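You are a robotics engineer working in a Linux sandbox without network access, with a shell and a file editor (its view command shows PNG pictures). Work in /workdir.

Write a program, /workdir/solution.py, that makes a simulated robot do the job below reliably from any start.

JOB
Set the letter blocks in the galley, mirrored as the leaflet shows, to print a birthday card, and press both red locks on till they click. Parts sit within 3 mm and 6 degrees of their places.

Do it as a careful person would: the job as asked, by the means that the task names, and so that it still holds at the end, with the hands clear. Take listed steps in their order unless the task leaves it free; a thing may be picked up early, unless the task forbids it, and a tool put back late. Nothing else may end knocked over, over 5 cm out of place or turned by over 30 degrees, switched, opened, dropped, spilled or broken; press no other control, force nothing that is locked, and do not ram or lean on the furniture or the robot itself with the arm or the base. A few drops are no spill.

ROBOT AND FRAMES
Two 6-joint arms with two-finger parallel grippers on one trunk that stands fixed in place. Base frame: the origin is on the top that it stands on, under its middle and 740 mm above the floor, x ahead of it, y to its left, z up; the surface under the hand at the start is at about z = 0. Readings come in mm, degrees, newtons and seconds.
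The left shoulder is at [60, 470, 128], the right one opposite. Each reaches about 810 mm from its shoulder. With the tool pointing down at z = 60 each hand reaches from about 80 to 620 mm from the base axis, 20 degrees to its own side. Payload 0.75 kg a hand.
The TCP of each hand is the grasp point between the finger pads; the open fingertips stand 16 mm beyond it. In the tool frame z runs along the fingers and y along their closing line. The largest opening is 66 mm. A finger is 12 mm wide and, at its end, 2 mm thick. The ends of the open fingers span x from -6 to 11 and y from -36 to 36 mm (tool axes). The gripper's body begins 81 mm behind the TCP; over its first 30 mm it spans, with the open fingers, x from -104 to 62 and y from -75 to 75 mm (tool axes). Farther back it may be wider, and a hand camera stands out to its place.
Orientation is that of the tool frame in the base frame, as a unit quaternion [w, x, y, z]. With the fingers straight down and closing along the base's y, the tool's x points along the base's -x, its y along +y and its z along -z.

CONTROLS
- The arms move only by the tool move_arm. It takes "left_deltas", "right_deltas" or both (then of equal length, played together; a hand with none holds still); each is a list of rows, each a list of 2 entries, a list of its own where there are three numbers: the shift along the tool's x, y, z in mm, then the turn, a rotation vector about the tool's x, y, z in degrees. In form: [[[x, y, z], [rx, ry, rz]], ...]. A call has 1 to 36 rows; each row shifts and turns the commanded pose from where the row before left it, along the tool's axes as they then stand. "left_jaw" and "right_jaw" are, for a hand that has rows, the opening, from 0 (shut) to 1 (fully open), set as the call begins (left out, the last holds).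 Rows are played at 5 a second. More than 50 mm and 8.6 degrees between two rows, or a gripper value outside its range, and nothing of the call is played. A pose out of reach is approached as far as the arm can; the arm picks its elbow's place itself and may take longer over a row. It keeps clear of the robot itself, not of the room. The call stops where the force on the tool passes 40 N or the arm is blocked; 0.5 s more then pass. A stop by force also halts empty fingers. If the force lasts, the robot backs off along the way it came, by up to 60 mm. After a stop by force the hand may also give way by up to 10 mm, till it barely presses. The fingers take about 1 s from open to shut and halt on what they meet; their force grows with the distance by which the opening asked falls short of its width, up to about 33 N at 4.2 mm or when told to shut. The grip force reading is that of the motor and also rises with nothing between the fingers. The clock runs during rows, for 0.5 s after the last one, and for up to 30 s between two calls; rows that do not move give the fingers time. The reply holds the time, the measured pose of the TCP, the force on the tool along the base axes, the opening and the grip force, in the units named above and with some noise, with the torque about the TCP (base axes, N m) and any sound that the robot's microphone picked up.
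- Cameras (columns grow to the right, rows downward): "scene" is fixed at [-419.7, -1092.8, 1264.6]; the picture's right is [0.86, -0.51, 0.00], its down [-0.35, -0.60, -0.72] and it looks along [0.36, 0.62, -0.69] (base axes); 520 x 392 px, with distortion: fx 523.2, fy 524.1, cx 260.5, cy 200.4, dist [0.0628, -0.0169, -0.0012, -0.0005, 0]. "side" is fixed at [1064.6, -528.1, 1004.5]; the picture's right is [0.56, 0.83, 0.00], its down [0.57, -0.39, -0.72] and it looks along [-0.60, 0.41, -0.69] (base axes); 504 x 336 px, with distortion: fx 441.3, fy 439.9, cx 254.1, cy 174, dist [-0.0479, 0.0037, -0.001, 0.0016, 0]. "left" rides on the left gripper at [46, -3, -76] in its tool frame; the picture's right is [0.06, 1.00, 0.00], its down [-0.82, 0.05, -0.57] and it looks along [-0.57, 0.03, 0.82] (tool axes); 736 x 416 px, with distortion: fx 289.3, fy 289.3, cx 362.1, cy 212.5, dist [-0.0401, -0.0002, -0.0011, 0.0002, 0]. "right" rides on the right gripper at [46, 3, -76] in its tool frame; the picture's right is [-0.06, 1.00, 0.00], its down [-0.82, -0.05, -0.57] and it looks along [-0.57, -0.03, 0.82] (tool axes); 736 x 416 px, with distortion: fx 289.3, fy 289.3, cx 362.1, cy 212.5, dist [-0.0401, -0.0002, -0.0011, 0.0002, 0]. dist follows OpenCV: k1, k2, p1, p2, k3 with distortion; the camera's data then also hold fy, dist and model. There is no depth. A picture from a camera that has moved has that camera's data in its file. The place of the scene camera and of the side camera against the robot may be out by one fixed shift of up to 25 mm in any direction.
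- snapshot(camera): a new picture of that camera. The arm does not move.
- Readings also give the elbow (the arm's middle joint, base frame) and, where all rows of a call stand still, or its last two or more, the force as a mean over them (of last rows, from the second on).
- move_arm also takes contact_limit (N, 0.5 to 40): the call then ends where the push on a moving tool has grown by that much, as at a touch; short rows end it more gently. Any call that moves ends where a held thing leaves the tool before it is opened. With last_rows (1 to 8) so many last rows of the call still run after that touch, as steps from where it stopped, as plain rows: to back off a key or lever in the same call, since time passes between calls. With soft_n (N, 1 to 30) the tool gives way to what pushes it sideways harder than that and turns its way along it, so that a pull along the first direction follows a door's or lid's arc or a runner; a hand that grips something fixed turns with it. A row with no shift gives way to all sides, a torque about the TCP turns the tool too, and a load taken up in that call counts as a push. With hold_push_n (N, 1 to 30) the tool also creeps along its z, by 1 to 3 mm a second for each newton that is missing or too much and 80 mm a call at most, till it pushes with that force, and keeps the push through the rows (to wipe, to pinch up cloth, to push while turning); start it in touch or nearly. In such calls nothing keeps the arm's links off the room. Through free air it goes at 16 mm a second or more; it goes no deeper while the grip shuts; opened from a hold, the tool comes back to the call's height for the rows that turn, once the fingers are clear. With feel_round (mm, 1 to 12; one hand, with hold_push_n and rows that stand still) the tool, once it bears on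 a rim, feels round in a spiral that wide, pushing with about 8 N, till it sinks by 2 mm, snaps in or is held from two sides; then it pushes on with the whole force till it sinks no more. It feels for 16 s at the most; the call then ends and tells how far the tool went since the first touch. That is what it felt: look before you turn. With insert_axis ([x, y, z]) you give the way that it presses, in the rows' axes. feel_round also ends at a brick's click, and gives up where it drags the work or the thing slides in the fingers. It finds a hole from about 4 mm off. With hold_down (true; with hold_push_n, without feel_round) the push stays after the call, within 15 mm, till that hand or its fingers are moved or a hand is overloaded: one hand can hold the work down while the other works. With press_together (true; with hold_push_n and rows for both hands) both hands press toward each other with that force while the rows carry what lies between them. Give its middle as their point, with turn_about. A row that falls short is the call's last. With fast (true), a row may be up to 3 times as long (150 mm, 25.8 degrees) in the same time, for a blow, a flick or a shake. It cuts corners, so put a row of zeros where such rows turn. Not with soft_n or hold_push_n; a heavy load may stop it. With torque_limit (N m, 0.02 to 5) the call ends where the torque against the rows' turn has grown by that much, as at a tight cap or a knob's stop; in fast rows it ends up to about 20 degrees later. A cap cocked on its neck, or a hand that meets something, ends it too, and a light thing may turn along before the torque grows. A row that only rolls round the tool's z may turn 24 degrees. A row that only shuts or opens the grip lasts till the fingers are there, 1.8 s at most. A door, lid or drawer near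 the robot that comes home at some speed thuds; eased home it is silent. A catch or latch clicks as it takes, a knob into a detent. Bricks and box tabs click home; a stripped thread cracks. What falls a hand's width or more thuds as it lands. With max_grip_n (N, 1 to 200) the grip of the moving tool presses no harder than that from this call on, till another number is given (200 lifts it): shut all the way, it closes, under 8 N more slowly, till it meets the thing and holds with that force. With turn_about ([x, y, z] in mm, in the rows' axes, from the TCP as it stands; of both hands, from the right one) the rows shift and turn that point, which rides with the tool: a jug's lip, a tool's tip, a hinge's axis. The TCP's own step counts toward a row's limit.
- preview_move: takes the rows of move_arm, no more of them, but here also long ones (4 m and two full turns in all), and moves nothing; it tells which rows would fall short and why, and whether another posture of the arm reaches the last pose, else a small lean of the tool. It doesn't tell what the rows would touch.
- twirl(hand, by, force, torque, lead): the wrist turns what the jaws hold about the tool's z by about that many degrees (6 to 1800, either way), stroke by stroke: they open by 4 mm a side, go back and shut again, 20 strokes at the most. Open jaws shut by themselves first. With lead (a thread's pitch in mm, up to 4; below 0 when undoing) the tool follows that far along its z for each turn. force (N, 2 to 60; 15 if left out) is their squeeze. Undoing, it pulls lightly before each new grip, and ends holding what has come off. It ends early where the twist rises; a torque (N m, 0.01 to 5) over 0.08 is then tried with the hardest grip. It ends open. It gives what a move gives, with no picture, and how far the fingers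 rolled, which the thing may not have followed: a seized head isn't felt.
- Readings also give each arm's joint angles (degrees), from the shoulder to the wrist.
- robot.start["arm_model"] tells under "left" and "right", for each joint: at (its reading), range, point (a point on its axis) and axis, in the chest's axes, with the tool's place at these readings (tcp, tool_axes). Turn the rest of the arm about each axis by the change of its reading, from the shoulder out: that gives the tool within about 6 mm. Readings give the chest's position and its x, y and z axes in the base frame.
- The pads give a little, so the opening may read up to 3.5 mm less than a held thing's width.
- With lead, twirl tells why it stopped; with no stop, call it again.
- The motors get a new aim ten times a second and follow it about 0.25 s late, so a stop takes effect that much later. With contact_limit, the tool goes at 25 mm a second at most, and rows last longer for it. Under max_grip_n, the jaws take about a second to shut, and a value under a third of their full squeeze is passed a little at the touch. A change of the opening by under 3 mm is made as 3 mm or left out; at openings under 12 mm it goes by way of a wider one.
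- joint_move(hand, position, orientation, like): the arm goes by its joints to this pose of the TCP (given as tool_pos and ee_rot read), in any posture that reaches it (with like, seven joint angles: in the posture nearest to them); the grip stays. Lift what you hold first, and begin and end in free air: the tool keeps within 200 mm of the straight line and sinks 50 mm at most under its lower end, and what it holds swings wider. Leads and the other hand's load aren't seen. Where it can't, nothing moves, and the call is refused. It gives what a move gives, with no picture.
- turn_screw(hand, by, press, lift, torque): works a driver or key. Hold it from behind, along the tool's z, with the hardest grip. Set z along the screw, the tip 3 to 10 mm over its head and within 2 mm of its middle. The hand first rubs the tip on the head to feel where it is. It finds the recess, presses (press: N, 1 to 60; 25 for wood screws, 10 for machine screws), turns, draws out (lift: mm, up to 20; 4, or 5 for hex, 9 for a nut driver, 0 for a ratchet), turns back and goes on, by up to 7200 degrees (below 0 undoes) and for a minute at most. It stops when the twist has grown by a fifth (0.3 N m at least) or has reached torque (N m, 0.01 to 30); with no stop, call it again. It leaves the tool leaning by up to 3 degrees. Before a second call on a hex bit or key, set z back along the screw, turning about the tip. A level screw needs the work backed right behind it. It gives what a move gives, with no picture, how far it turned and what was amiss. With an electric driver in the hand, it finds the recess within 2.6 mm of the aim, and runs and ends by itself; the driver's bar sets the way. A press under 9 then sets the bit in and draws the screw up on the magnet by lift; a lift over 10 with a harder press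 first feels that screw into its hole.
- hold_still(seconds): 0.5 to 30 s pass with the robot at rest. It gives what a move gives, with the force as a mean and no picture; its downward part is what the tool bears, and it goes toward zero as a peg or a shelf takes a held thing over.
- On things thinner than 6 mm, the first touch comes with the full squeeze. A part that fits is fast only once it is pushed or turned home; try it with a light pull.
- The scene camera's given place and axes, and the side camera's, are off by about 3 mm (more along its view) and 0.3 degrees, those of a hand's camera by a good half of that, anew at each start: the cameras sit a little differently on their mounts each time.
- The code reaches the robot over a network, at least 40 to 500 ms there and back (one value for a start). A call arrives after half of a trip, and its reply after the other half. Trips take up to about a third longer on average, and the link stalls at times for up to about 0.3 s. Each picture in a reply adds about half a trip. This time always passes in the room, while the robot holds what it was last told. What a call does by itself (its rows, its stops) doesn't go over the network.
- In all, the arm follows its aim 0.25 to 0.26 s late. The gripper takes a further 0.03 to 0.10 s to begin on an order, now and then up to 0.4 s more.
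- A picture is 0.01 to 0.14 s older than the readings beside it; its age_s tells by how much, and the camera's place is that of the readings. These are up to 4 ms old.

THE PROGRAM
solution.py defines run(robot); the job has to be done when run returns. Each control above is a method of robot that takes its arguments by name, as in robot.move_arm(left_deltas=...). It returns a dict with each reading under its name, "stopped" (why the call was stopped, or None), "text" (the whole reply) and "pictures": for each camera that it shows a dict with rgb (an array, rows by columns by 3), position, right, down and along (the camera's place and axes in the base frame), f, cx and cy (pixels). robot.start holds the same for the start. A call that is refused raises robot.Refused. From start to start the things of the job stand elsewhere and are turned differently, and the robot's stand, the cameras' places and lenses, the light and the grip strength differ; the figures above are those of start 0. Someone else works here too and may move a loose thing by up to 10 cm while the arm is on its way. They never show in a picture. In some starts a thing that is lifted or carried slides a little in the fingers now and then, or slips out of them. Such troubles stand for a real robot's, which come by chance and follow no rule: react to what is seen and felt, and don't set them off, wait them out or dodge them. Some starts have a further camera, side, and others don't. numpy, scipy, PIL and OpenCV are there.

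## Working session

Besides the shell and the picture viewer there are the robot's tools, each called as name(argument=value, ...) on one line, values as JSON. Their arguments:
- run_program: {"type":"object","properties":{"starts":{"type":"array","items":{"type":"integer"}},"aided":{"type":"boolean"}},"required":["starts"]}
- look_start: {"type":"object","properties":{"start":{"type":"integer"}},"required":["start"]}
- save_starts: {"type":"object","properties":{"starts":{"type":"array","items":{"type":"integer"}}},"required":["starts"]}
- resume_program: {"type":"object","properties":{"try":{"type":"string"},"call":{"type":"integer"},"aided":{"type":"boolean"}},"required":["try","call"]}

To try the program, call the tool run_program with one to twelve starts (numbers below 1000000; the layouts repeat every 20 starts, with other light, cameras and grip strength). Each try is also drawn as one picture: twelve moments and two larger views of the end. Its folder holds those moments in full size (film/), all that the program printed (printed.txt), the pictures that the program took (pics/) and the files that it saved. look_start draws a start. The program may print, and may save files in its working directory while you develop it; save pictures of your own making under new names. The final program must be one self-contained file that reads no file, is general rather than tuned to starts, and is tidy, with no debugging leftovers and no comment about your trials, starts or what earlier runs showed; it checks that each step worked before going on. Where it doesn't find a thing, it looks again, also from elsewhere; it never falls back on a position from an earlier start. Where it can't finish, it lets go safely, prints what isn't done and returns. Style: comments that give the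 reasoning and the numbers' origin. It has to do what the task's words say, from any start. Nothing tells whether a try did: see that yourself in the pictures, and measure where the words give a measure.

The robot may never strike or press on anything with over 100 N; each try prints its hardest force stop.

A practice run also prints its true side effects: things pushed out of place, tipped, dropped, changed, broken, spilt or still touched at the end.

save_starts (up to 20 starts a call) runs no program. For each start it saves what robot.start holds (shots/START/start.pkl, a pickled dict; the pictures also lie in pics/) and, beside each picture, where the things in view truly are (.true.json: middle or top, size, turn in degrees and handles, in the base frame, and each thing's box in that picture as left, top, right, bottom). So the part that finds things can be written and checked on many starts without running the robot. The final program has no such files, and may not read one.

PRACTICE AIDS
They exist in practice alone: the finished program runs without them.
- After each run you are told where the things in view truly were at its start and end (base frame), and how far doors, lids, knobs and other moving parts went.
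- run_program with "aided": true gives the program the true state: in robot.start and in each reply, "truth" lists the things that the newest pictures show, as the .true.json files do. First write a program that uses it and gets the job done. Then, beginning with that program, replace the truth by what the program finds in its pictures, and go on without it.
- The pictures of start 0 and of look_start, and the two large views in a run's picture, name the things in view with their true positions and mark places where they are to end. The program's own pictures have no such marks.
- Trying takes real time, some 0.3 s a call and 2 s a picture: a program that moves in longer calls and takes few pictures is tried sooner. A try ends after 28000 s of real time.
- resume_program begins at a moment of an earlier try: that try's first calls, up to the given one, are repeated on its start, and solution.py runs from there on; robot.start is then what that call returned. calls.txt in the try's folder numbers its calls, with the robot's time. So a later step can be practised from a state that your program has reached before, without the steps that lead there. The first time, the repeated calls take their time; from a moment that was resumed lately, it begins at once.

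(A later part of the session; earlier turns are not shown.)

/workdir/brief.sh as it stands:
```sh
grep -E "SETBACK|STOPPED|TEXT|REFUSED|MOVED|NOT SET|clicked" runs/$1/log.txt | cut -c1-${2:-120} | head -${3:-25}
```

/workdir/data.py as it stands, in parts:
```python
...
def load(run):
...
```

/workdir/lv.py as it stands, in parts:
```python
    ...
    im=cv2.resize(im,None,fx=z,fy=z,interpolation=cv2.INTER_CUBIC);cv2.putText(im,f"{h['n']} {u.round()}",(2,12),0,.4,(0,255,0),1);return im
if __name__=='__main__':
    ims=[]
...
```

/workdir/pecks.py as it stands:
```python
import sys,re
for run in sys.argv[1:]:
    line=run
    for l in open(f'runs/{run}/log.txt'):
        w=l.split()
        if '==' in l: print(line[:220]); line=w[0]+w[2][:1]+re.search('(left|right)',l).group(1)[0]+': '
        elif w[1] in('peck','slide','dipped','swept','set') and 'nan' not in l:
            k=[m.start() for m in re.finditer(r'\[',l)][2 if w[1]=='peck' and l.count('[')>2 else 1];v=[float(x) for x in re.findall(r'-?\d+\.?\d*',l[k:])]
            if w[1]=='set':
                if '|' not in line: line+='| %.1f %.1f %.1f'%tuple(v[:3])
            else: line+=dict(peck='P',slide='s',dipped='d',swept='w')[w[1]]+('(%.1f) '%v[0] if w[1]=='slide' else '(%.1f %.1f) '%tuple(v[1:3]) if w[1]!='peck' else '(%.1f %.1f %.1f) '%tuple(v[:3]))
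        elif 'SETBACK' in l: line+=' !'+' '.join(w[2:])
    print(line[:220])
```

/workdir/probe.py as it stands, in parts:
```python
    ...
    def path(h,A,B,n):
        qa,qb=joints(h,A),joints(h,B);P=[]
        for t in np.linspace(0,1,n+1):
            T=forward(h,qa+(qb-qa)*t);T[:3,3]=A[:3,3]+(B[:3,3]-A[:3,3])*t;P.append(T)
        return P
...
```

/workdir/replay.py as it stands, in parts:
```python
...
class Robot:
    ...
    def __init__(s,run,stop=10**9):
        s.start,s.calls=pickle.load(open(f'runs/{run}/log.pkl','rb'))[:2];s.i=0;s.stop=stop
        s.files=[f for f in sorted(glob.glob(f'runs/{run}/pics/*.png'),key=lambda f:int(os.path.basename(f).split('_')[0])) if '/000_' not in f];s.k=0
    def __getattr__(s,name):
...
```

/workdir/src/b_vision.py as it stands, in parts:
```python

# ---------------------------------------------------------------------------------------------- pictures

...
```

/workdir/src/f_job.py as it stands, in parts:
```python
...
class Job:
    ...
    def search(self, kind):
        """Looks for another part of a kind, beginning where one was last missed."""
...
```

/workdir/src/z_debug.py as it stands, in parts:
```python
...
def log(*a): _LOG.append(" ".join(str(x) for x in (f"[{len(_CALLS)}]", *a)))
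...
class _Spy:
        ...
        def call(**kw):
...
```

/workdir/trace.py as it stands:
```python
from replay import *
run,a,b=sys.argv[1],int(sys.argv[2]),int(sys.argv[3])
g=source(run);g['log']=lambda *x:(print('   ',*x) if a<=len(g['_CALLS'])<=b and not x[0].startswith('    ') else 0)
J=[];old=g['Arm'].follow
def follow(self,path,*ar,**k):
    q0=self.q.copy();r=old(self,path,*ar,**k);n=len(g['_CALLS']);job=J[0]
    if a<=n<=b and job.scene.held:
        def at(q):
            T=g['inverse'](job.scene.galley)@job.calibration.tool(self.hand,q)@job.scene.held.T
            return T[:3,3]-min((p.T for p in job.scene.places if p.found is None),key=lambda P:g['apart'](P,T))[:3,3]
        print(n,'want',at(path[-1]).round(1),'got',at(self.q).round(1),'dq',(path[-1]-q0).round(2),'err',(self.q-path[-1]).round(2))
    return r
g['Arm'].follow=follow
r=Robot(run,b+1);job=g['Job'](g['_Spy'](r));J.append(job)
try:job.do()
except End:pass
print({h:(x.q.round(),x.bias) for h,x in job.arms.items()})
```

run_program(starts=[24,25,26,28])

```text
start 24: the program ran to its end; ended at 1022 s after 859 calls; force stops 0; side effects: none; picture: runs/015_start24/film.png
truly, at the start (base frame, mm): type galley middle [271.0, 59.0, 10.0], turned 162.0 degrees; letter h block middle [312.0, 215.0, 17.0], turned -150.0 degrees; letter a block middle [462.0, 349.0, 12.0], turned 114.0 degrees; letter p block middle [269.0, -328.0, 17.0], turned 14.0 degrees; letter p block middle [369.0, -78.0, 12.0], turned -71.0 degrees; letter y block middle [347.0, 382.0, 17.0], turned 32.0 degrees; letter b block middle [386.0, -228.0, 17.0], turned -162.0 degrees; letter i block middle [389.0, -409.0, 12.0], turned -166.0 degrees; letter r block middle [395.0, 406.0, 17.0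], turned 179.0 degrees; letter t block middle [272.0, 406.0, 17.0], turned -174.0 degrees; letter h block middle [457.0, -219.0, 12.0], turned 1.0 degrees; letter d block middle [404.0, -324.0, 17.0], turned 18.0 degrees; letter a block middle [461.0, 293.0, 12.0], turned 116.0 degrees; letter y block middle [399.0, 244.0, 17.0], turned -112.0 degrees; line lock middle [233.0, 347.0, 18.0], turned 111.0 degrees; line lock middle [331.0, -273.0, 18.0], turned -167.0 degrees
truly, at the end (base frame, mm): type galley middle [271.0, 59.0, 10.0], turned 162.0 degrees; letter h block middle [269.0, 90.0, 18.0], turned -18.0 degrees; letter a block middle [228.0, 42.0, 18.0], turned 162.0 degrees; letter p block middle [252.0, 34.0, 18.0], turned 162.0 degrees; letter p block middle [274.0, 27.0, 18.0], turned 162.0 degrees; letter y block middle [298.0, 20.0, 18.0], turned 163.0 degrees; letter b block middle [190.0, 116.0, 18.0], turned 162.0 degrees; letter i block middle [207.0, 110.0, 18.0], turned 162.0 degrees; letter r block middle [224.0, 105.0, 18.0], turned 162.0 degrees; letter t block middle [246.0, 98.0, 18.0], turned 162.0 degrees; letter h block middle [203.0, 51.0, 18.0], turned 162.0 degrees; letter d block middle [293.0, 82.0, 18.0], turned 162.0 degrees; letter a block middle [319.0, 74.0, 18.0], turned 162.0 degrees; letter y block middle [345.0, 66.0, 18.0], turned 162.0 degrees; line lock middle [371.0, 57.0, 19.0], turned -91.0 degrees; line lock middle [324.0, 12.0, 19.0], turned -4.0 degrees
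Both words are set and both locks have clicked.
1 setbacks

start 25: the program ran to its end; ended at 844 s after 673 calls; force stops 0; side effects: none; picture: runs/015_start25/film.png
truly, at the start (base frame, mm): type galley middle [293.0, 69.0, 10.0], turned 172.0 degrees; letter h block middle [284.0, 242.0, 17.0], turned -26.0 degrees; letter a block middle [407.0, 290.0, 17.0], turned -90.0 degrees; letter p block middle [456.0, -389.0, 12.0], turned -80.0 degrees; letter p block middle [346.0, -167.0, 17.0], turned -158.0 degrees; letter y block middle [387.0, 384.0, 17.0], turned 109.0 degrees; letter b block middle [456.0, -280.0, 12.0], turned 0.0 degrees; letter i block middle [378.0, -367.0, 17.0], turned -67.0 degrees; letter r block middle [458.0, 286.0, 12.0], turned 162.0 degrees; letter t block middle [243.0, 390.0, 17.0], turned 58.0 degrees; letter h block middle [396.0, -309.0, 17.0], turned 40.0 degrees; letter d block middle [332.0, -224.0, 17.0], turned 118.0 degrees; letter a block middle [388.0, 230.0, 17.0], turned 127.0 degrees; letter y block middle [459.0, 406.0, 12.0], turned -43.0 degrees; line lock middle [308.0, 371.0, 18.0], turned -107.0 degrees; line lock middle [274.0, -409.0, 13.0], turned -104.0 degrees
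truly, at the end (base frame, mm): type galley middle [293.0, 69.0, 10.0], turned 172.0 degrees; letter h block middle [286.0, 100.0, 18.0], turned -8.0 degrees; letter a block middle [338.0, 93.0, 18.0], turned 172.0 degrees; letter p block middle [279.0, 42.0, 18.0], turned 172.0 degrees; letter p block middle [301.0, 39.0, 18.0], turned 172.0 degrees; letter y block middle [326.0, 36.0, 18.0], turned 172.0 degrees; letter b block middle [203.0, 111.0, 18.0], turned 172.0 degrees; letter i block middle [221.0, 108.0, 18.0], turned -8.0 degrees; letter r block middle [239.0, 106.0, 18.0], turned 172.0 degrees; letter t block middle [262.0, 103.0, 18.0], turned 172.0 degrees; letter h block middle [227.0, 49.0, 18.0], turned 172.0 degrees; letter d block middle [311.0, 96.0, 18.0], turned 172.0 degrees; letter a block middle [254.0, 46.0, 18.0], turned 172.0 degrees; letter y block middle [364.0, 89.0, 18.0], turned 172.0 degrees; line lock middle [392.0, 84.0, 19.0], turned 66.0 degrees; line lock middle [353.0, 31.0, 19.0], turned 66.0 degrees
Both words are set and both locks have clicked.
0 setbacks

start 26: the program ran to its end; ended at 1271 s after 1126 calls; force stops 4, the hardest at 43 N; side effects: none; picture: runs/015_start26/film.png
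truly, at the start (base frame, mm): type galley middle [263.0, 64.0, 10.0], turned -177.0 degrees; letter h block middle [323.0, 273.0, 17.0], turned 117.0 degrees; letter a block middle [284.0, 335.0, 17.0], turned -26.0 degrees; letter p block middle [407.0, -346.0, 12.0], turned 142.0 degrees; letter p block middle [207.0, -108.0, 17.0], turned 144.0 degrees; letter y block middle [270.0, 445.0, 17.0], turned 144.0 degrees; letter b block middle [404.0, -246.0, 12.0], turned -148.0 degrees; letter i block middle [237.0, -360.0, 12.0], turned -34.0 degrees; letter r block middle [225.0, 286.0, 17.0], turned -30.0 degrees; letter t block middle [218.0, 443.0, 17.0], turned 15.0 degrees; letter h block middle [407.0, -89.0, 12.0], turned -13.0 degrees; letter d block middle [284.0, -229.0, 17.0], turned 124.0 degrees; letter a block middle [157.0, 200.0, 12.0], turned 93.0 degrees; letter y block middle [408.0, 330.0, 12.0], turned -165.0 degrees; line lock middle [189.0, 378.0, 18.0], turned -95.0 degrees; line lock middle [201.0, -268.0, 18.0], turned -67.0 degrees
truly, at the end (base frame, mm): type galley middle [263.0, 66.0, 10.0], turned -177.0 degrees; letter h block middle [250.0, 95.0, 18.0], turned -177.0 degrees; letter a block middle [229.0, 35.0, 18.0], turned -177.0 degrees; letter p block middle [254.0, 36.0, 18.0], turned -177.0 degrees; letter p block middle [277.0, 37.0, 18.0], turned -177.0 degrees; letter y block middle [301.0, 39.0, 18.0], turned -177.0 degrees; letter b block middle [166.0, 89.0, 18.0], turned -177.0 degrees; letter i block middle [184.0, 90.0, 18.0], turned 3.0 degrees; letter r block middle [203.0, 92.0, 18.0], turned -177.0 degrees; letter t block middle [226.0, 93.0, 18.0], turned -177.0 degrees; letter h block middle [202.0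, 34.0, 18.0], turned 3.0 degrees; letter d block middle [276.0, 96.0, 18.0], turned -177.0 degrees; letter a block middle [302.0, 98.0, 18.0], turned -177.0 degrees; letter y block middle [330.0, 99.0, 18.0], turned -177.0 degrees; line lock middle [357.0, 101.0, 19.0], turned 119.0 degrees; line lock middle [329.0, 41.0, 20.0], turned 110.0 degrees
Both words are set and both locks have clicked.
4 setbacks

start 28: the program ran to its end; ended at 908 s after 783 calls; force stops 0; side effects: none; picture: runs/015_start28/film.png
truly, at the start (base frame, mm): type galley middle [289.0, 60.0, 10.0], turned -170.0 degrees; letter h block middle [408.0, 308.0, 12.0], turned -172.0 degrees; letter a block middle [219.0, 369.0, 17.0], turned 167.0 degrees; letter p block middle [230.0, -295.0, 17.0], turned -23.0 degrees; letter p block middle [302.0, -135.0, 17.0], turned -41.0 degrees; letter y block middle [343.0, 427.0, 17.0], turned -91.0 degrees; letter b block middle [260.0, -360.0, 12.0], turned 108.0 degrees; letter i block middle [397.0, -196.0, 12.0], turned -157.0 degrees; letter r block middle [220.0, 256.0, 17.0], turned 24.0 degrees; letter t block middle [199.0, 202.0, 12.0], turned 89.0 degrees; letter h block middle [336.0, -297.0, 17.0], turned 100.0 degrees; letter d block middle [258.0, -186.0, 17.0], turned 5.0 degrees; letter a block middle [274.0, 359.0, 17.0], turned -33.0 degrees; letter y block middle [408.0, 206.0, 12.0], turned 31.0 degrees; line lock middle [272.0, 464.0, 18.0], turned -128.0 degrees; line lock middle [206.0, -158.0, 18.0], turned 146.0 degrees
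truly, at the end (base frame, mm): type galley middle [289.0, 60.0, 10.0], turned -170.0 degrees; letter h block middle [273.0, 87.0, 18.0], turned 10.0 degrees; letter a block middle [325.0, 95.0, 18.0], turned -170.0 degrees; letter p block middle [284.0, 29.0, 18.0], turned -170.0 degrees; letter p block middle [306.0, 33.0, 18.0], turned -170.0 degrees; letter y block middle [352.0, 100.0, 18.0], turned -170.0 degrees; letter b block middle [191.0, 72.0, 18.0], turned -170.0 degrees; letter i block middle [209.0, 75.0, 18.0], turned -170.0 degrees; letter r block middle [227.0, 79.0, 18.0], turned -170.0 degrees; letter t block middle [250.0, 83.0, 18.0], turned -170.0 degrees; letter h block middle [233.0, 20.0, 18.0], turned -170.0 degrees; letter d block middle [299.0, 90.0, 18.0], turned -170.0 degrees; letter a block middle [259.0, 25.0, 18.0], turned -170.0 degrees; letter y block middle [331.0, 37.0, 18.0], turned -170.0 degrees; line lock middle [272.0, 464.0, 18.0], turned -128.0 degrees; line lock middle [209.0, -155.0, 18.0], turned 145.0 degrees
Stopped: it has been tried often enough
Not done: the lock of HAPPY; the lock of BIRTHDAY
6 setbacks
```

```bash
cd /workdir; for s in 24 26 28; do echo "--- $s"; sh brief.sh 015_start$s 150 22; done; python3 pecks.py 015_start25 015_start28 | cut -c1-200
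```

```text
--- 24
[221] NOT SET A, letter 2 of HAPPY
[262]     held q 0.10 0.33 [-1.81 -0.08  5.9  -0.    0.95  0.  ] MOVED
[271]     held q 0.08 0.40 [ 14.21  -0.01   5.84   0.03 -35.71  -0.02] MOVED
[281]     held q 0.06 0.41 [ 11.61  -0.02   4.81   0.01 -22.64   0.  ] MOVED
[289]     held q 0.12 0.41 [ 11.63   0.12   3.89   0.01 -21.34  -0.  ] MOVED
[289] SETBACK the block doesn't go into its channel
[293]     held q 0.11 0.84 [ 0.42  0.23  8.51 -0.02  2.68  0.03] MOVED
[802] TEXT heard: snap
[804]   clicked True
[845] TEXT heard: snap
[847]   clicked True
--- 26
[146]     held q 0.34 0.74 [-0.65 -0.13 -0.78  0.    0.32 -0.  ] MOVED
[164] NOT SET A, letter 2 of HAPPY
[188]     held q 0.17 0.70 [-1.28  0.07  4.07 -0.02  2.5  -0.  ] MOVED
[197]     held q 0.48 0.80 [ 0.83  0.35  3.84 -0.03  1.36 -0.02] MOVED
[217] TEXT stops so far: 1, the hardest at 43 N stopped in row 4 (left hand): the force on the tool passed its limit at 43 N (the readings are from af
[217] STOPPED stopped in row 4 (left hand): the force on the tool passed its limit at 43 N (the readings are from after the stop); the commanded pose 
[218] TEXT stops so far: 1, the hardest at 43 N
[219] TEXT stops so far: 1, the hardest at 43 N
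[220] TEXT stops so far: 1, the hardest at 43 N
[221] TEXT stops so far: 1, the hardest at 43 N
[222] TEXT stops so far: 1, the hardest at 43 N
[224] TEXT stops so far: 1, the hardest at 43 N
[225] TEXT stops so far: 1, the hardest at 43 N
[226] TEXT stops so far: 1, the hardest at 43 N
[227] TEXT stops so far: 1, the hardest at 43 N
[228] TEXT stops so far: 1, the hardest at 43 N
[229] TEXT stops so far: 1, the hardest at 43 N
[230] TEXT stops so far: 1, the hardest at 43 N
[231] TEXT stops so far: 1, the hardest at 43 N
[232] SETBACK the block doesn't go into its channel
[233] TEXT stops so far: 1, the hardest at 43 N
[234] TEXT stops so far: 1, the hardest at 43 N
--- 28
[234] SETBACK the part isn't where it was
[605] SETBACK the galley isn't where it was
[655] SETBACK the galley isn't where it was
[693] SETBACK the part isn't where it was
[730] SETBACK the galley isn't where it was
[769] SETBACK the part isn't where it was
015_start25
[73]Hr: d(-3.9 4.8) w(-1.8 4.8) w(-1.7 4.3) w(0.1 2.6) P(-4.2 -0.4 0.4) s(-4.2) s(-4.4) s(-4.2) s(-2.0) s(-1.8) | -2.3 0.4 1.2
[122]Al: d(3.7 4.1) w(2.4 4.1) w(-0.1 2.1) P(-7.1 0.7 1.1) s(-2.2) s(-0.8) s(-0.9) s(-0.9) s(-1.0) | -1.3 -0.1 0.1
[161]Pr: d(-4.8 5.3) w(-2.3 4.7) w(0.2 2.8) P(-6.5 -0.6 0.5) s(-6.5) s(-4.9) s(-2.8) s(-2.3) s(-0.6) | 0.1 0.2 0.3
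[201]Pr: d(-4.1 5.1) w(-0.1 2.6) P(-3.5 -0.3 1.0) s(-0.5) s(-0.7) s(0.4) | 0.8 0.5 0.3
[236]Yl: d(3.7 4.6) w(4.0 4.2) w(-0.1 2.3) P(-4.1 0.4 -0.4) s(-0.4) s(1.3) | 0.6 -0.3 0.5
[273]Br: d(-4.2 5.2) w(-2.4 5.2) w(-1.6 4.6) w(-1.0 4.6) w(0.8 3.0) P(-3.5 -0.1 1.1) s(-3.7) s(-3.5) s(-3.4) s(-3.3) s(-0.5) | -0.1 0.2 1.2
[317]Ir: d(-5.5 4.4) w(-1.2 4.1) w(-0.4 -0.1) P(-5.0 -0.7 -0.3) s(-4.8) s(-2.2) s(-0.3) s(-0.3) s(-0.3) | -0.9 -0.0 0.7
[357]Rl: d(4.2 4.7) w(0.1 2.8) P(-4.3 0.6 1.4) s(-2.3) s(-0.2) | -0.2 0.1 1.0
[391]Tl: d(3.6 4.2) w(3.1 4.4) w(2.9 4.1) w(-0.2 2.5) P(-5.3 0.6 0.2) s(-5.0) s(-2.6) s(-2.7) s(-1.5) s(0.1) | -0.0 -0.2 0.6
[432]Hl: d(3.7 4.1) w(2.6 4.0) w(-0.3 3.3) w(0.2 2.7) P(-3.6 0.5 0.8) s(-2.3) s(-0.2) | -1.9 0.1 1.5
[467]Dr: d(-5.0 5.9) w(0.4 2.6) P(-6.9 -0.0 3.4) w(-0.9 2.3) P(-6.1 -0.5 2.2) s(-5.7) s(-3.6) s(-3.6) s(-3.3) s(1.2) | 0.9 0.4 1.0
[514]Al: d(3.4 4.7) w(2.6 4.6) w(-0.3 2.8) P(-4.8 0.3 0.3) s(-3.0) s(-1.7) s(-2.4) s(0.2) | 0.6 -0.3 0.6
[553]Yl: d(3.4 4.5) w(0.1 2.5) P(-4.2 0.3 0.1) s(0.9) | 0.9 -0.2 0.9
[589]tr: P(-0.8 0.1 1.7) | -0.6 0.0 2.1
[631]tl: P(0.6 0.3 -0.3) | -1.0 -0.0 2.5
015_start28
[77]Hr: d(-3.6 5.1) w(-2.0 4.8) w(-0.2 2.2) P(-4.0 -0.4 0.7) s(-3.4) s(-1.1) s(-0.8) s(0.0) | -0.7 -0.1 1.0
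[114]Al: d(3.5 4.5) w(2.5 4.6) w(1.1 4.0) w(-0.5 2.1) P(-4.7 0.7 0.1) s(-4.7) s(-4.2) s(-4.0) s(-3.9) s(-1.1) | -0.0 -0.0 0.4
[157]Pr: d(-3.7 4.8) w(-1.6 4.6) w(-0.3 0.2) P(-3.7 -0.4 0.2) s(-0.8) s(-0.3) s(0.7) | 0.4 0.6 0.8
[192]Pr: d(-5.3 5.0) w(-1.3 4.5) w(-0.0 3.2) w(0.0 3.1) w(0.2 3.0) w(-0.5 0.8) P(-0.9 -0.5 0.9) s(-0.4) s(0.9) | 0.6 0.1 0.4
[229]Yl:  !the part isn't where it was
[234]Yl: d(3.7 5.0) w(0.4 3.3) w(0.5 2.9) P(-3.6 0.8 1.4) s(-1.9) s(-0.3) s(-0.4) s(0.7) | 0.1 -0.1 0.7
[274]Br: d(-4.9 5.3) w(-1.8 5.2) w(-0.0 1.8) P(-3.1 -0.3 0.9) s(-3.1) s(-2.2) s(-0.6) s(-0.0) | -0.1 0.3 0.9
[311]Ir: d(-3.9 5.3) w(-0.2 3.5) w(-0.8 1.0) P(-2.7 -0.5 0.4) s(-1.3) s(-1.2) | 0.1 0.0 1.3
[343]Rl: d(4.4 4.5) w(2.3 4.0) w(2.1 4.0) w(-0.2 2.9) P(-4.5 0.6 0.2) s(-4.5) s(-2.7) s(-2.1) s(-1.9) s(0.3) | -0.2 -0.1 0.7
[385]Tl: d(4.6 5.8) w(0.1 3.6) w(0.1 2.7) P(-3.6 0.5 1.2) s(-2.3) s(-2.4) s(-0.7) s(0.2) | -1.1 -0.3 1.0
[421]Hl: d(4.0 6.0) w(2.1 5.8) w(-0.2 3.1) w(0.1 2.4) P(-5.4 0.8 0.9) s(-5.1) s(-4.3) s(-2.3) s(-1.8) s(-0.2) | 0.1 -0.1 1.4
[465]Dr: d(-5.2 5.4) w(-2.8 4.6) w(-0.0 3.4) w(-0.2 2.8) P(-3.2 -0.5 0.6) s(-3.0) s(-0.4) s(0.4) | 0.8 0.5 1.0
[503]Al: d(4.2 5.3) w(2.7 4.8) w(0.2 3.3) w(0.7 0.9) P(0.9 0.4 0.5) | 0.8 0.0 0.9
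[536]Yl: d(4.2 5.1) w(3.2 5.1) w(2.7 4.7) w(-0.2 2.4) P(-4.8 0.3 -0.2) s(-2.1) s(1.1) | 1.0 -0.1 0.5
[576]tr:  !the galley isn't where it was| 0.3 0.1 0.7
[638]tr:  !the galley isn't where it was| 0.2 0.1 0.9
[688]tl:  !the part isn't where it was| 0.1 0.1 1.0
[713]tr:  !the galley isn't where it was| 0.3 0.2 0.8
[764]tl:  !the part isn't where it was| 0.2 0.3 0.9
```

```bash
cd /workdir && sed -i "s/grep -E \"SETBACK|STOPPED|TEXT|REFUSED|MOVED|NOT SET|clicked\" runs\/\$1\/log.txt/grep -E \"SETBACK|STOPPED|TEXT|REFUSED|MOVED|NOT SET|clicked\" runs\/\$1\/log.txt | grep -v 'TEXT stops so far'/" brief.sh && cat > lg.py <<'EOF'
import sys,re
run,a,b=sys.argv[1],int(sys.argv[2]),int(sys.argv[3]);w=int(sys.argv[4]) if len(sys.argv)>4 else 140
skip=sys.argv[5] if len(sys.argv)>5 else 'settle|stops so far|swept'
for l in open(f'runs/{run}/log.txt'):
    m=re.match(r'\[(\d+)\]',l)
    if m and a<=int(m.group(1))<=b and not re.search(skip,l): print(re.sub(r'(?<=\S) +',' ',l.rstrip())[:w])
EOF
python3 lg.py 015_start28 574 700 150 'settle|stops so|swept|  set '; cat > pic.py <<'EOF'
"""pic.py RUN call [call...]: sheet of the pictures taken at (or just before) these calls"""
import sys,glob,pickle,os,cv2,numpy as np
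def files(run):
    start,calls=pickle.load(open(f'runs/{run}/log.pkl','rb'))[:2]
    fs=[f for f in sorted(glob.glob(f'runs/{run}/pics/*.png'),key=lambda f:int(os.path.basename(f).split('_')[0])) if '/000_' not in f]
    idx=[i+1 for i,c in enumerate(calls) if not isinstance(c[2],str) for _ in c[2]['pictures']]
    return dict(zip(idx,fs))
if __name__=='__main__':
    F=files(sys.argv[1]);ims=[]
    for c in sys.argv[2:]:
        k=max(i for i in F if i<=int(c));im=cv2.imread(F[k]);cv2.putText(im,str(k),(5,20),0,0.7,(0,255,255),2);ims.append(im)
    if len(ims)%2 and len(ims)>1:ims.append(0*ims[0])
    cv2.imwrite('v/p.png',ims[0] if len(ims)==1 else np.vstack([np.hstack(ims[i:i+2]) for i in range(0,len(ims),2)]))
EOF
python3 pic.py 015_start28 605 655 693 730
```

```text
[576] galley left doubt 0.8 q 1.00 n 218 ends 51/51 True [ 0.38 -0.86 -0.36 0.01 -0.05 -0.15]
[576] == the lock of HAPPY right cost 0.74 lean 24 open 38 [ 215.43 -158.97 5.42]
[581] part lock [-0.95 -0.54 -1.52 0.1 0.28 -0.01] z 3.9 score 1.81
[583] part lock [-0.12 -1.05 -0.16 0.02 -0.34 0. ] z 3.7 score 1.73
[587] gripped 23.0 24.0
[589] held q 0.71 0.71 [ 0.22 -0.49 0.37 -0.3 0.09 0. ]
[589] in hand [-0.04 -0.49 0.97 -0.3 -0.14 0. ]
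[592] held q 0.62 0.64 [-0.12 -0.11 -0.21 0. -0.11 -0. ]
[592] galley right doubt 0.9 q 1.00 n 106 ends 2/2 True [-0.75 0.6 0.02 -0.03 0.04 -0.27]
[594] held q 0.67 0.68 [ 0.19 -0.06 0.13 -0. 0.08 0. ]
[594] galley right doubt 0.9 q 1.00 n 58 ends 0/0 True [-0.02 0.29 0.21 0. 0.01 -0.04]
[605] held q 0.34 0.38 [-2.65 0.04 -1.47 0. 0.07 0. ]
[605] galley right doubt 1.0 q 0.88 n 36 ends 2/2 False [-0.34 0.25 0.09 0.01 0.01 0.04]
[605] galley right doubt 8.1 q 0.85 n 36 ends 2/2 False [-0.66 0.32 0.02 0. 0. 0.09]
[605] SETBACK the galley isn't where it was
[609] held q 0.74 0.72 [-0.01 -0.03 -0.01 -0. 0.15 0. ]
[623] galley left doubt 8.1 q 1.00 n 220 ends 55/55 True [-0.19 1.93 -0.83 0.05 -0.02 0.16]
[626] galley left doubt 0.8 q 0.24 n 208 ends 46/48 False [ 0.79 -0.04 -0.3 0.01 -0.06 -0.02]
[626] galley left doubt 8.0 q 1.00 n 214 ends 49/49 True [ 0.68 -3.21 -0.74 0.02 -0.07 0.07]
[638] galley left doubt 30.0 q 1.00 n 318 ends 81/81 True [-1.24 -1.36 0.17 0.02 0.02 -0.49]
[638] galley left doubt 0.7 q 1.00 n 299 ends 22/22 True [-0.01 -1.01 -0.33 -0.1 -0.03 0.07]
[638] galley left doubt 0.6 q 1.00 n 209 ends 16/16 True [ 0.65 -1.25 -0.41 -0.16 -0.07 -0.02]
[638] galley left doubt 0.6 q 1.00 n 191 ends 22/22 True [ 0.02 -1.03 -0.25 -0.1 0.01 -0.06]
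[638] galley guess [299. 54.] -170.0 1017 141
[638] == the lock of HAPPY right cost 0.73 lean 24 open 38 [ 215.17 -159.62 3.76]
[643] part lock [ 0.87 0.97 -0.04 -0.14 -0.58 0.13] z 3.7 score 1.80
[645] part lock [-0.24 -0.52 -0.14 0.02 0.13 -0. ] z 3.6 score 1.78
[648] gripped 23.0 24.0
[650] held q 0.70 0.73 [-0.17 -0.54 0.16 0.15 -0.15 0. ]
[650] in hand [-0.07 -0.54 2.22 0.15 -0.2 0. ]
[653] held q 0.64 0.63 [ 0.12 0.01 0.07 -0. 0.21 -0. ]
[653] galley right doubt 0.8 q 1.00 n 125 ends 2/2 True [-0.7 -0.63 -0.08 -0.05 0.05 -0.19]
[655] held q 0.71 0.71 [ 0.3 -0.02 0.31 0. 0.21 -0. ]
[655] galley right doubt 0.8 q 1.00 n 45 ends 0/0 False [-0.02 0.09 0.16 0. 0.02 -0.23]
[655] galley right doubt 8.0 q 0.72 n 29 ends 0/0 False [-0. 0.05 -0. 0. 0. -0.3 ]
[655] SETBACK the galley isn't where it was
[659] held q 0.72 0.72 [ 0.29 0. 0.23 -0. -0.08 0. ]
[673] galley left doubt 8.1 q 1.00 n 215 ends 55/55 True [ 0.27 1.01 -0.47 0.04 0. 0.06]
[676] galley left doubt 0.8 q 0.90 n 239 ends 50/50 True [ 0.73 -2.3 -0.77 -0.04 -0.1 -0.05]
[688] galley left doubt 30.0 q 1.00 n 312 ends 81/81 True [-1.69 -1.28 0.44 0.05 0.07 -0.47]
[688] galley left doubt 0.7 q 1.00 n 295 ends 22/22 True [ 0.47 -0.86 -0.32 -0.08 -0.08 0.03]
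[688] galley left doubt 0.6 q 1.00 n 216 ends 16/16 True [ 0.97 -1.06 -0.29 -0.13 -0.1 -0.02]
[688] galley left doubt 0.6 q 1.00 n 195 ends 22/22 True [-0.03 -0.76 0.08 -0.04 0. -0.02]
[688] galley guess [299. 54.] -170.0 1018 141
[688] == the lock of HAPPY left cost 1.08 lean 24 open 38 [ 217.23 -158.42 3.48]
[691] part lock [ -1.99 -0.2 0.94 -0.43 -0.23 -119.87] z 4.4 score 1.66
[693] SETBACK the part isn't where it was
[697] galley left doubt 0.8 q 1.00 n 223 ends 52/52 True [-0.23 -1.99 -0.11 -0.06 0.04 -0.01]
[700] galley left doubt 0.8 q 1.00 n 206 ends 48/48 True [ 0.63 -0.09 -0.51 0.01 -0.07 -0.1 ]
```

View /workdir/v/p.png

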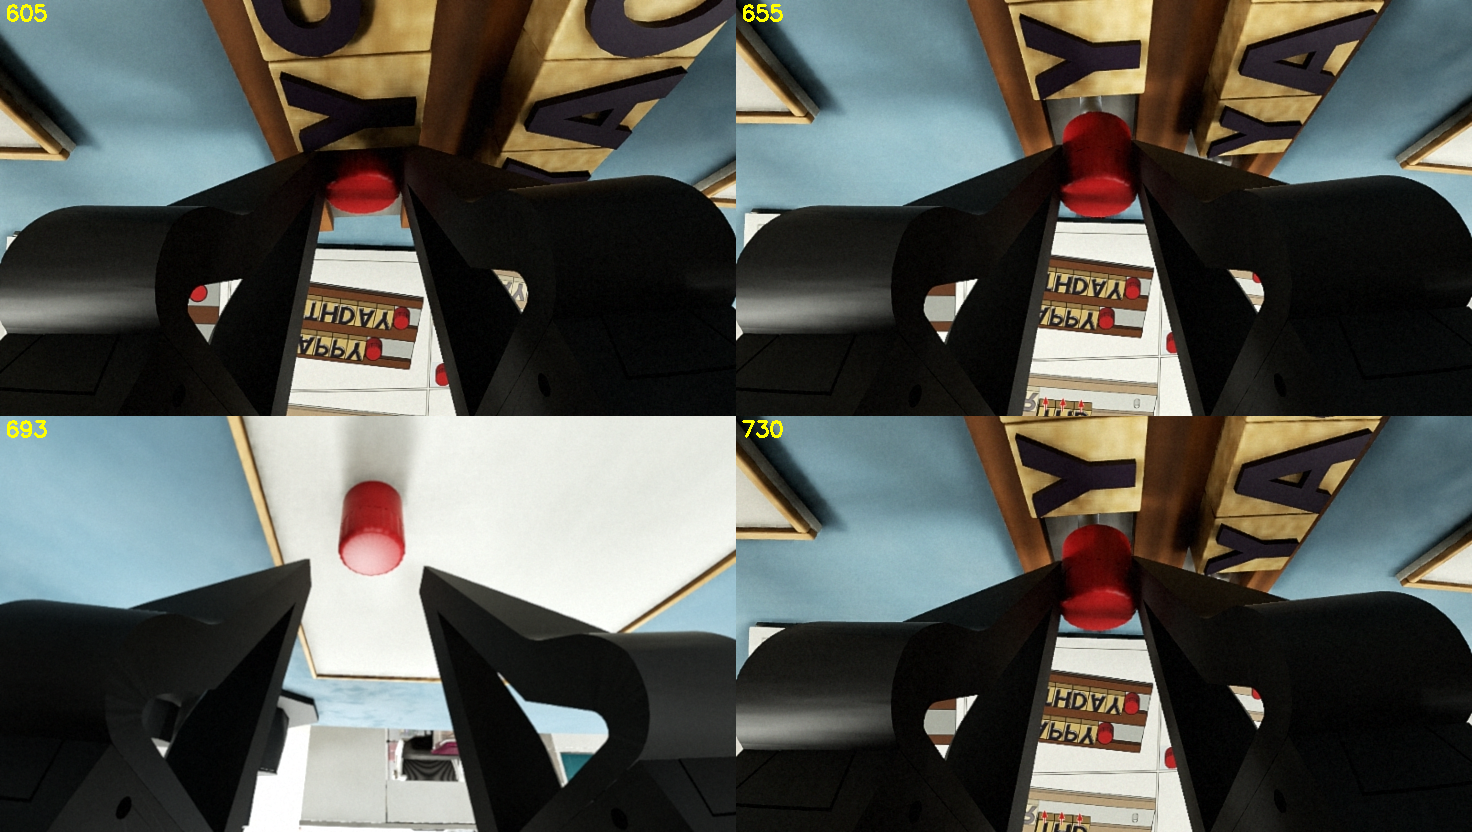

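```bash
cd /workdir && python3 lg.py 015_start24 170 300 130 'settle|stops so|swept|galley (l|r)'; python3 pic.py 015_start24 213 215 221 262
```

```text
[173] part A [ 2.93 1.01 -0.15 0.01 0.01 0.29] z 0.7 score 1.70
[175] part A [-0.15 0.34 -0.32 0.01 0.17 -0.04] z 0.4 score 1.75
[178] gripped 33.0 34.0
[180] held q 0.93 0.92 [-0.29 0.62 -0.52 0.27 0.58 -0.11]
[180] in hand [-1.73 0.62 -0.26 0.27 0.56 -0.11]
[183] held q 0.76 0.76 [-0.17 0.04 0.23 0.01 0.14 -0. ]
[185] held q 0.75 0.76 [-0.48 -0.01 0.89 0. 0.01 -0. ]
[190] dipped 3 1.0 [-5.52 -5.24 4.35 -0.08 -0.21 -0.05]
[195] held q 0.78 0.78 [-0.44 -0.01 0.83 0. 0.03 -0. ]
[195] peck [-6.26 -0.44 0.21 0.35 -0.22 0.01]
[197] held q 0.79 0.79 [-0.45 0.01 0.81 0. 0.1 -0. ]
[197] slide 1.5 [-6. -0.69 0.14 0.16 0.18 -0.52] [-0.13 -0.29]
[199] held q 0.79 0.82 [-0.55 0.01 0.95 0. 0.16 -0. ]
[199] slide 2.5 [-5.92 -0.7 0.23 -0.35 0.29 -0.9 ] [ 0.2 -0.16]
[201] held q 0.78 0.80 [-0.53 0.01 0.96 0. 0.13 -0. ]
[201] slide 3.5 [-5.57 -0.67 0.19 -0.14 0.28 -0.81] [-0.03 -0.27]
[203] held q 0.77 0.76 [-0.44 0.03 0.87 0. 0.04 -0. ]
[203] slide 5 [-4.52 -0.68 0.15 -0.11 0.22 -0.92] [-0.23 -0.39]
[205] held q 0.79 0.79 [-0.33 0.02 0.79 0. -0.12 -0. ]
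[205] slide 7 [-4.27 -0.69 0.16 -0.11 0.33 -0.9 ] [-0.24 -0.45]
[210] set A, letter 2 of HAPPY q 0.96 seen 1.00 [-4.37 0.09 0.79 -0.42 0.18 -0.98]
[215] set A, letter 2 of HAPPY q 1.00 seen 1.00 [-4.17 0.4 0.9 -0.06 0. -0.88]
[218] set A, letter 2 of HAPPY q 0.98 seen 1.00 [-3.88 0.14 0.68 -0.24 -0.33 -0.82]
[221] set A, letter 2 of HAPPY q 0.98 seen 1.00 [-4.02 0.22 0.59 -0.22 -0.26 -0.76]
[221] NOT SET A, letter 2 of HAPPY
[221] == A, letter 2 of HAPPY left cost 0.00 lean 0 open 48 [140.55 -18.18 1.34]
[224] part A [-0.05 0.07 -1.01 -0. 0.17 0.16] z 0.3 score 1.74
[226] part A [-0.05 0.23 0.42 -0.03 0.08 -0.11] z 0.8 score 1.73
[229] gripped 33.0 34.0
[231] held q 0.98 0.98 [ 0.2 0.15 0.01 -0.03 0.41 -0.05]
[231] in hand [ 1.53 0.15 2.23 -0.03 0.39 -0.05]
[234] held q 0.56 0.56 [-0.03 -0.04 0.02 -0. -0.01 -0. ]
[236] held q 0.54 0.53 [ 0.17 0.06 0.05 -0.02 0.05 0.03]
[242] dipped 3 -1.0 [-7.46 5.38 22.9 -0.19 0.24 -0. ]
[245] held q 0.52 0.52 [ 0.2 0.14 0.2 -0.02 0.34 0.03]
[245] peck [-7.73 4.91 22.46 -0.42 0.25 -0.01]
[251] dipped 3 -1.0 [-7.55 5.68 21.68 -0.19 0.23 0.1 ]
[254] held q 0.35 0.41 [ 0.5 0.31 0.46 -0.01 0.48 0.02]
[254] peck [-8.04 5.56 21.41 -0.51 0.14 0.09]
[260] dipped 4 -1.0 [-8.21 6.79 19.89 0.64 0.71 0.24]
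[262] held q 0.10 0.33 [-1.81 -0.08 5.9 -0. 0.95 0. ] MOVED
[262] peck [-8.35 6.51 19.58 0.61 0.7 0.21]
[268] dipped 4 -1.0 [-8.68 6.87 17.93 0.57 0.34 0.32]
[271] held q 0.08 0.40 [ 14.21 -0.01 5.84 0.03 -35.71 -0.02] MOVED
[271] peck [-8.66 6.85 17.83 0.24 0.12 0.2 ]
[278] dipped 5 -1.0 [-8.98 6.98 14.86 0.28 -0.16 0.04]
[281] held q 0.06 0.41 [ 11.61 -0.02 4.81 0.01 -22.64 0. ] MOVED
[281] peck [-9.49 6.79 14.66 -0.03 -0.4 -0.01]
[287] dipped 3 -1.0 [-8.81 6.58 15.03 0.73 0.71 -0.02]
[289] held q 0.12 0.41 [ 11.63 0.12 3.89 0.01 -21.34 -0. ] MOVED
[289] peck [-8.97 6.6 14.78 0.46 0.53 -0.08]
[289] SETBACK the block doesn't go into its channel
[293] held q 0.11 0.84 [ 0.42 0.23 8.51 -0.02 2.68 0.03] MOVED
[299] == A, letter 2 of HAPPY left cost 0.00 lean 0 open 48 [232.98 38.29 6.6 ]
```

View /workdir/v/p.png

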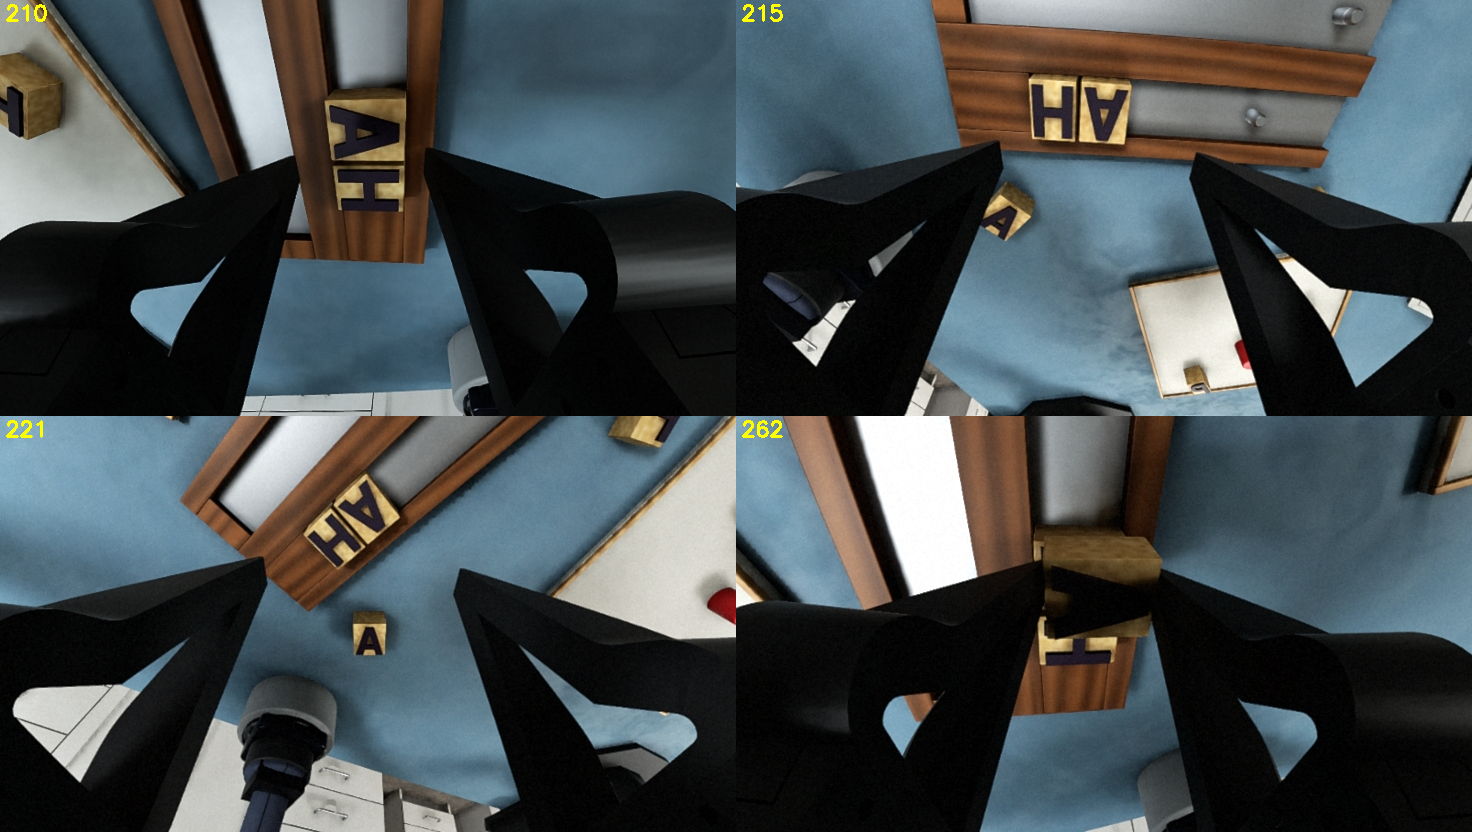

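```bash
cd /workdir && sed -i "s/'err',(self.q-path\[-1\]).round(2))/'err',(self.q-path[-1]).round(1),'F',r0.calls[n-1][2].get(self.hand+'_wrist_force'))/; s/^r=Robot(run,b+1)/r=r0=Robot(run,b+1)/; s/len(g\['_CALLS'\])<=b and not x\[0\].startswith('    ')/len(g['_CALLS'])<=b and not x[0].startswith(('    ','  swept','TEXT'))/" trace.py && python3 trace.py 015_start24 186 207 | sed 's/  */ /g' | cut -c1-190; python3 trace.py 015_start24 238 260 | sed 's/  */ /g' | cut -c1-190
```

```text
186 want [-5.3 -3. 14.1] got [-4.8 -2.7 14.9] dq [ 0. -0.47 0. 0.43 0.03 -0.17] err [ 0.1 -0. -0.2 -0. 0.3 -0.3] F [-3.6, -8.8, 1.2]
187 want [-5.3 -3. 9.9] got [-5.6 -3.3 10.2] dq [ 0. -0.54 0. -0.13 -0.34 0.36] err [-0. 0. 0. -0. -0.1 0. ] F [-2.3, -5.4, 1.8]
188 want [-5.3 -3. 5.2] got [-5.7 -3.6 6.7] dq [ 0. -0.54 0. 0.11 -0.19 -0.08] err [ 0. 0.2 0. -0.1 -0.1 0.1] F [-2.3, -6.7, 1.7]
189 want [-5.3 -3. 1.7] got [-5.6 -5.1 6.5] dq [ 0. -0.53 0. 0.12 -0.14 -0.09] err [ 0. 0.4 -0.2 -0.2 -0. 0.2] F [-0.6, -2.5, 8.4]
190 want [-5.3 -3. -1.5] got [-5.5 -5.2 6.4] dq [ 0. -0.84 0. 0.1 0.09 -0.09] err [-0. 0.9 0.1 0.1 -0.3 -0. ] F [-2.2, -6.4, 9.7]
 dipped 3 1.0 [-5.52 -5.24 4.35 -0.08 -0.21 -0.05]
191 want [-5.3 0.5 3.4] got [-6.5 -2.7 6.3] dq [ 0.12 0.92 2.24 -0.24 -1.25 0.13] err [-0.1 -0.3 -1. -0.2 0.5 0.1] F [5.1, 14.8, 1.3]
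192 want [-5.3 2. 3.3] got [-6.1 0.3 4.9] dq [ 0. -0.26 0. 0.33 1.06 -0.22] err [-0. 0.2 0.2 -0.2 -0.5 -0. ] F [-3.2, -10.4, -0.8]
193 want [-5.3 1. -0.1] got [-5.5 0. 2. ] dq [ 0. -0.53 0. 0.24 -0.11 -0.05] err [-0. 0.2 -0.1 0. -0. -0.1] F [-4.1, -11.3, 2.8]
 peck [-6.26 -0.44 0.21 0.35 -0.22 0.01]
196 want [ 1.5 -0.4 1.1] got [-6. -0.2 1.8] dq [ 0.97 0.17 0.59 -0.37 -0.78 1.09] err [-0.7 -0.2 -0.5 -0.2 0.7 -0.2] F [7.4, 13.7, 1.7]
 slide 1.5 [-6. -0.69 0.14 0.16 0.18 -0.52] [-0.13 -0.29]
198 want [ 2.5 -0.7 1.1] got [-5.8 0.1 1.7] dq [ 0.84 0.04 0.31 0.16 -0.44 0.27] err [-0.7 0.2 0.2 -0.4 0. 0.3] F [5.5, 10.0, 5.2]
 slide 2.5 [-5.92 -0.7 0.23 -0.35 0.29 -0.9 ] [ 0.2 -0.16]
200 want [ 3.5 -0.7 1.1] got [-5.7 -0.2 2. ] dq [ 0.88 -0.35 -0.43 0.33 0.42 -0.13] err [-0.9 0.1 -0. -0.3 0.2 -0. ] F [-2.8, -17.2, 2.3]
 slide 3.5 [-5.57 -0.67 0.19 -0.14 0.28 -0.81] [-0.03 -0.27]
202 want [ 5. -0.7 1.1] got [-4.6 -0.1 1.8] dq [ 1.01 -0.2 -0.14 0.28 0.07 0.12] err [-0.9 0.1 0. -0.3 0.2 0. ] F [-1.4, -13.1, 2.3]
 slide 5 [-4.52 -0.68 0.15 -0.11 0.22 -0.92] [-0.23 -0.39]
204 want [ 7. -0.7 1.1] got [-4.1 0. 1.9] dq [ 1.14 -0.18 -0.11 0.21 0.03 0.16] err [-1. 0.1 0.1 -0.4 0.2 -0. ] F [-1.5, -13.4, 4.0]
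 slide 7 [-4.27 -0.69 0.16 -0.11 0.33 -0.9 ] [-0.24 -0.45]
{'left': (array([-19., 101., 103., 0., 90., -18.]), array([ 0.08, 0.16, 0.17, -0. , -0.11, 0.15])), 'right': (array([ 73., 42., 61., -2., 61., -88.]), array([-0.11, -0.01, -0.27, 0.1 , 0.3 ,
238 want [-5.3 3. 14.1] got [-7.3 5.1 25.4] dq [ 0. -1.38 0. 0.03 0.04 0. ] err [-0.1 1.3 -0.1 0.2 0. -0.1] F [-3.8, 9.1, 15.5]
239 want [-5.3 3. 14.1] got [-7.2 5.3 25.3] dq [ 0. -1.36 0. -0.01 0.12 0.01] err [-0.1 1.3 -0.1 0.1 0. -0.1] F [-4.3, 11.2, 16.0]
240 want [-5.3 3. 14.1] got [-7.3 5.4 25. ] dq [ 0. -1.35 0. 0.03 0.15 -0.01] err [-0.1 1.2 -0.2 0.1 0.1 -0.1] F [-4.4, 10.9, 17.0]
241 want [-5.3 3. 20. ] got [-7.3 5.4 25. ] dq [ 0. -0.58 0. 0.07 0.54 -0.07] err [-0. 0.5 -0.1 0. -0.4 -0. ] F [-2.6, 5.6, 9.8]
242 want [-5.3 3. 17. ] got [-7.5 5.4 25. ] dq [ 0. -0.95 0. 0.07 0.38 -0.05] err [ 0. 0.8 -0.3 -0. 0. 0. ] F [-1.3, 6.6, 14.7]
 dipped 3 -1.0 [-7.46 5.38 22.9 -0.19 0.24 -0. ]
 peck [-7.73 4.91 22.46 -0.42 0.25 -0.01]
246 want [-5.3 3. 14.1] got [-7.3 5.5 24.1] dq [ 0.17 -0.23 1.84 -0.68 -2.19 0.65] err [-0.1 0.8 -0.8 0.3 0.8 -0.5] F [-0.6, -0.3, 21.5]
247 want [-5.3 3. 14.1] got [-7.3 5.5 24. ] dq [ 0. -1.19 0. 0.08 0.27 0.07] err [ 0. 1.2 0. -0.1 -0.3 -0.1] F [-3.1, 10.1, 18.0]
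248 want [-5.3 3. 14.1] got [-7.4 5.5 24. ] dq [ 0. -1.18 0. 0.08 0.28 0.07] err [-0. 1.1 -0.1 0. -0.1 -0.1] F [-4.0, 9.5, 19.7]
249 want [-5.3 3. 14.1] got [-7.5 5.6 23.9] dq [ 0. -1.18 0. 0.06 0.31 0.07] err [-0. 1. -0.3 -0. 0.1 -0.2] F [-3.3, 9.2, 21.0]
250 want [-5.3 3. 18.9] got [-7.5 5.6 23.9] dq [ 0. -0.58 0. 0.07 0.62 0.14] err [-0. 0.5 -0.1 0. -0.5 0. ] F [-4.6, 10.3, 15.5]
251 want [-5.3 3. 15.9] got [-7.5 5.7 23.8] dq [ 0. -0.95 0. 0.06 0.44 -0.07] err [ 0. 0.7 -0.4 -0.1 0. -0. ] F [-5.3, 13.8, 18.7]
 dipped 3 -1.0 [-7.55 5.68 21.68 -0.19 0.23 0.1 ]
 peck [-8.04 5.56 21.41 -0.51 0.14 0.09]
255 want [-5.3 4. 14.1] got [-8. 6.6 22.7] dq [ 0.1 -0.07 1.9 -0.65 -2.22 0.67] err [-0.1 0.6 -0.7 0.2 0.5 -0.4] F [0.1, 1.9, 22.6]
256 want [-5.3 4. 14.1] got [-8. 6.8 22.1] dq [ 0. -1.01 0. -0.05 0.5 0.21] err [ 0. 0.7 -0.4 0. -0.1 -0.1] F [-4.4, 12.1, 18.4]
257 want [-5.3 4. 14.1] got [-8.1 6.8 22.1] dq [ 0. -0.94 0. -0. 0.57 0.05] err [-0. 0.8 -0.3 0.1 -0.2 -0.1] F [-5.6, 10.2, 18.4]
258 want [-5.3 4. 14.1] got [-8. 6.8 22. ] dq [ 0. -0.94 0. -0.02 0.58 0.05] err [-0. 0.8 -0.3 0.1 -0.2 -0.1] F [-4.8, 12.2, 20.7]
259 want [-5.3 4. 17. ] got [-8.1 6.8 21.9] dq [ 0. -0.58 0. -0. 0.75 0.02] err [ 0. 0.3 -0.5 0. -0.2 -0.1] F [-3.3, 9.3, 18.9]
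260 want [-5.3 4. 13.9] got [-8.2 6.8 22. ] dq [ 0.06 0.26 2.14 -0.33 -2.23 0.47] err [-0. 0.6 -0.7 0.1 0.3 -0.3] F [2.1, -2.8, 19.2]
 dipped 4 -1.0 [-8.21 6.79 19.89 0.64 0.71 0.24]
{'left': (array([-65., 55., 80., -6., 61., 136.]), array([ 0.07, -1.32, 0.69, -0.17, -0.44, 0.23])), 'right': (array([ 21., 101., 103., -2., 85., 21.]), array([-0.11, -0.03, -0.34, 0.1 , 0.3
```

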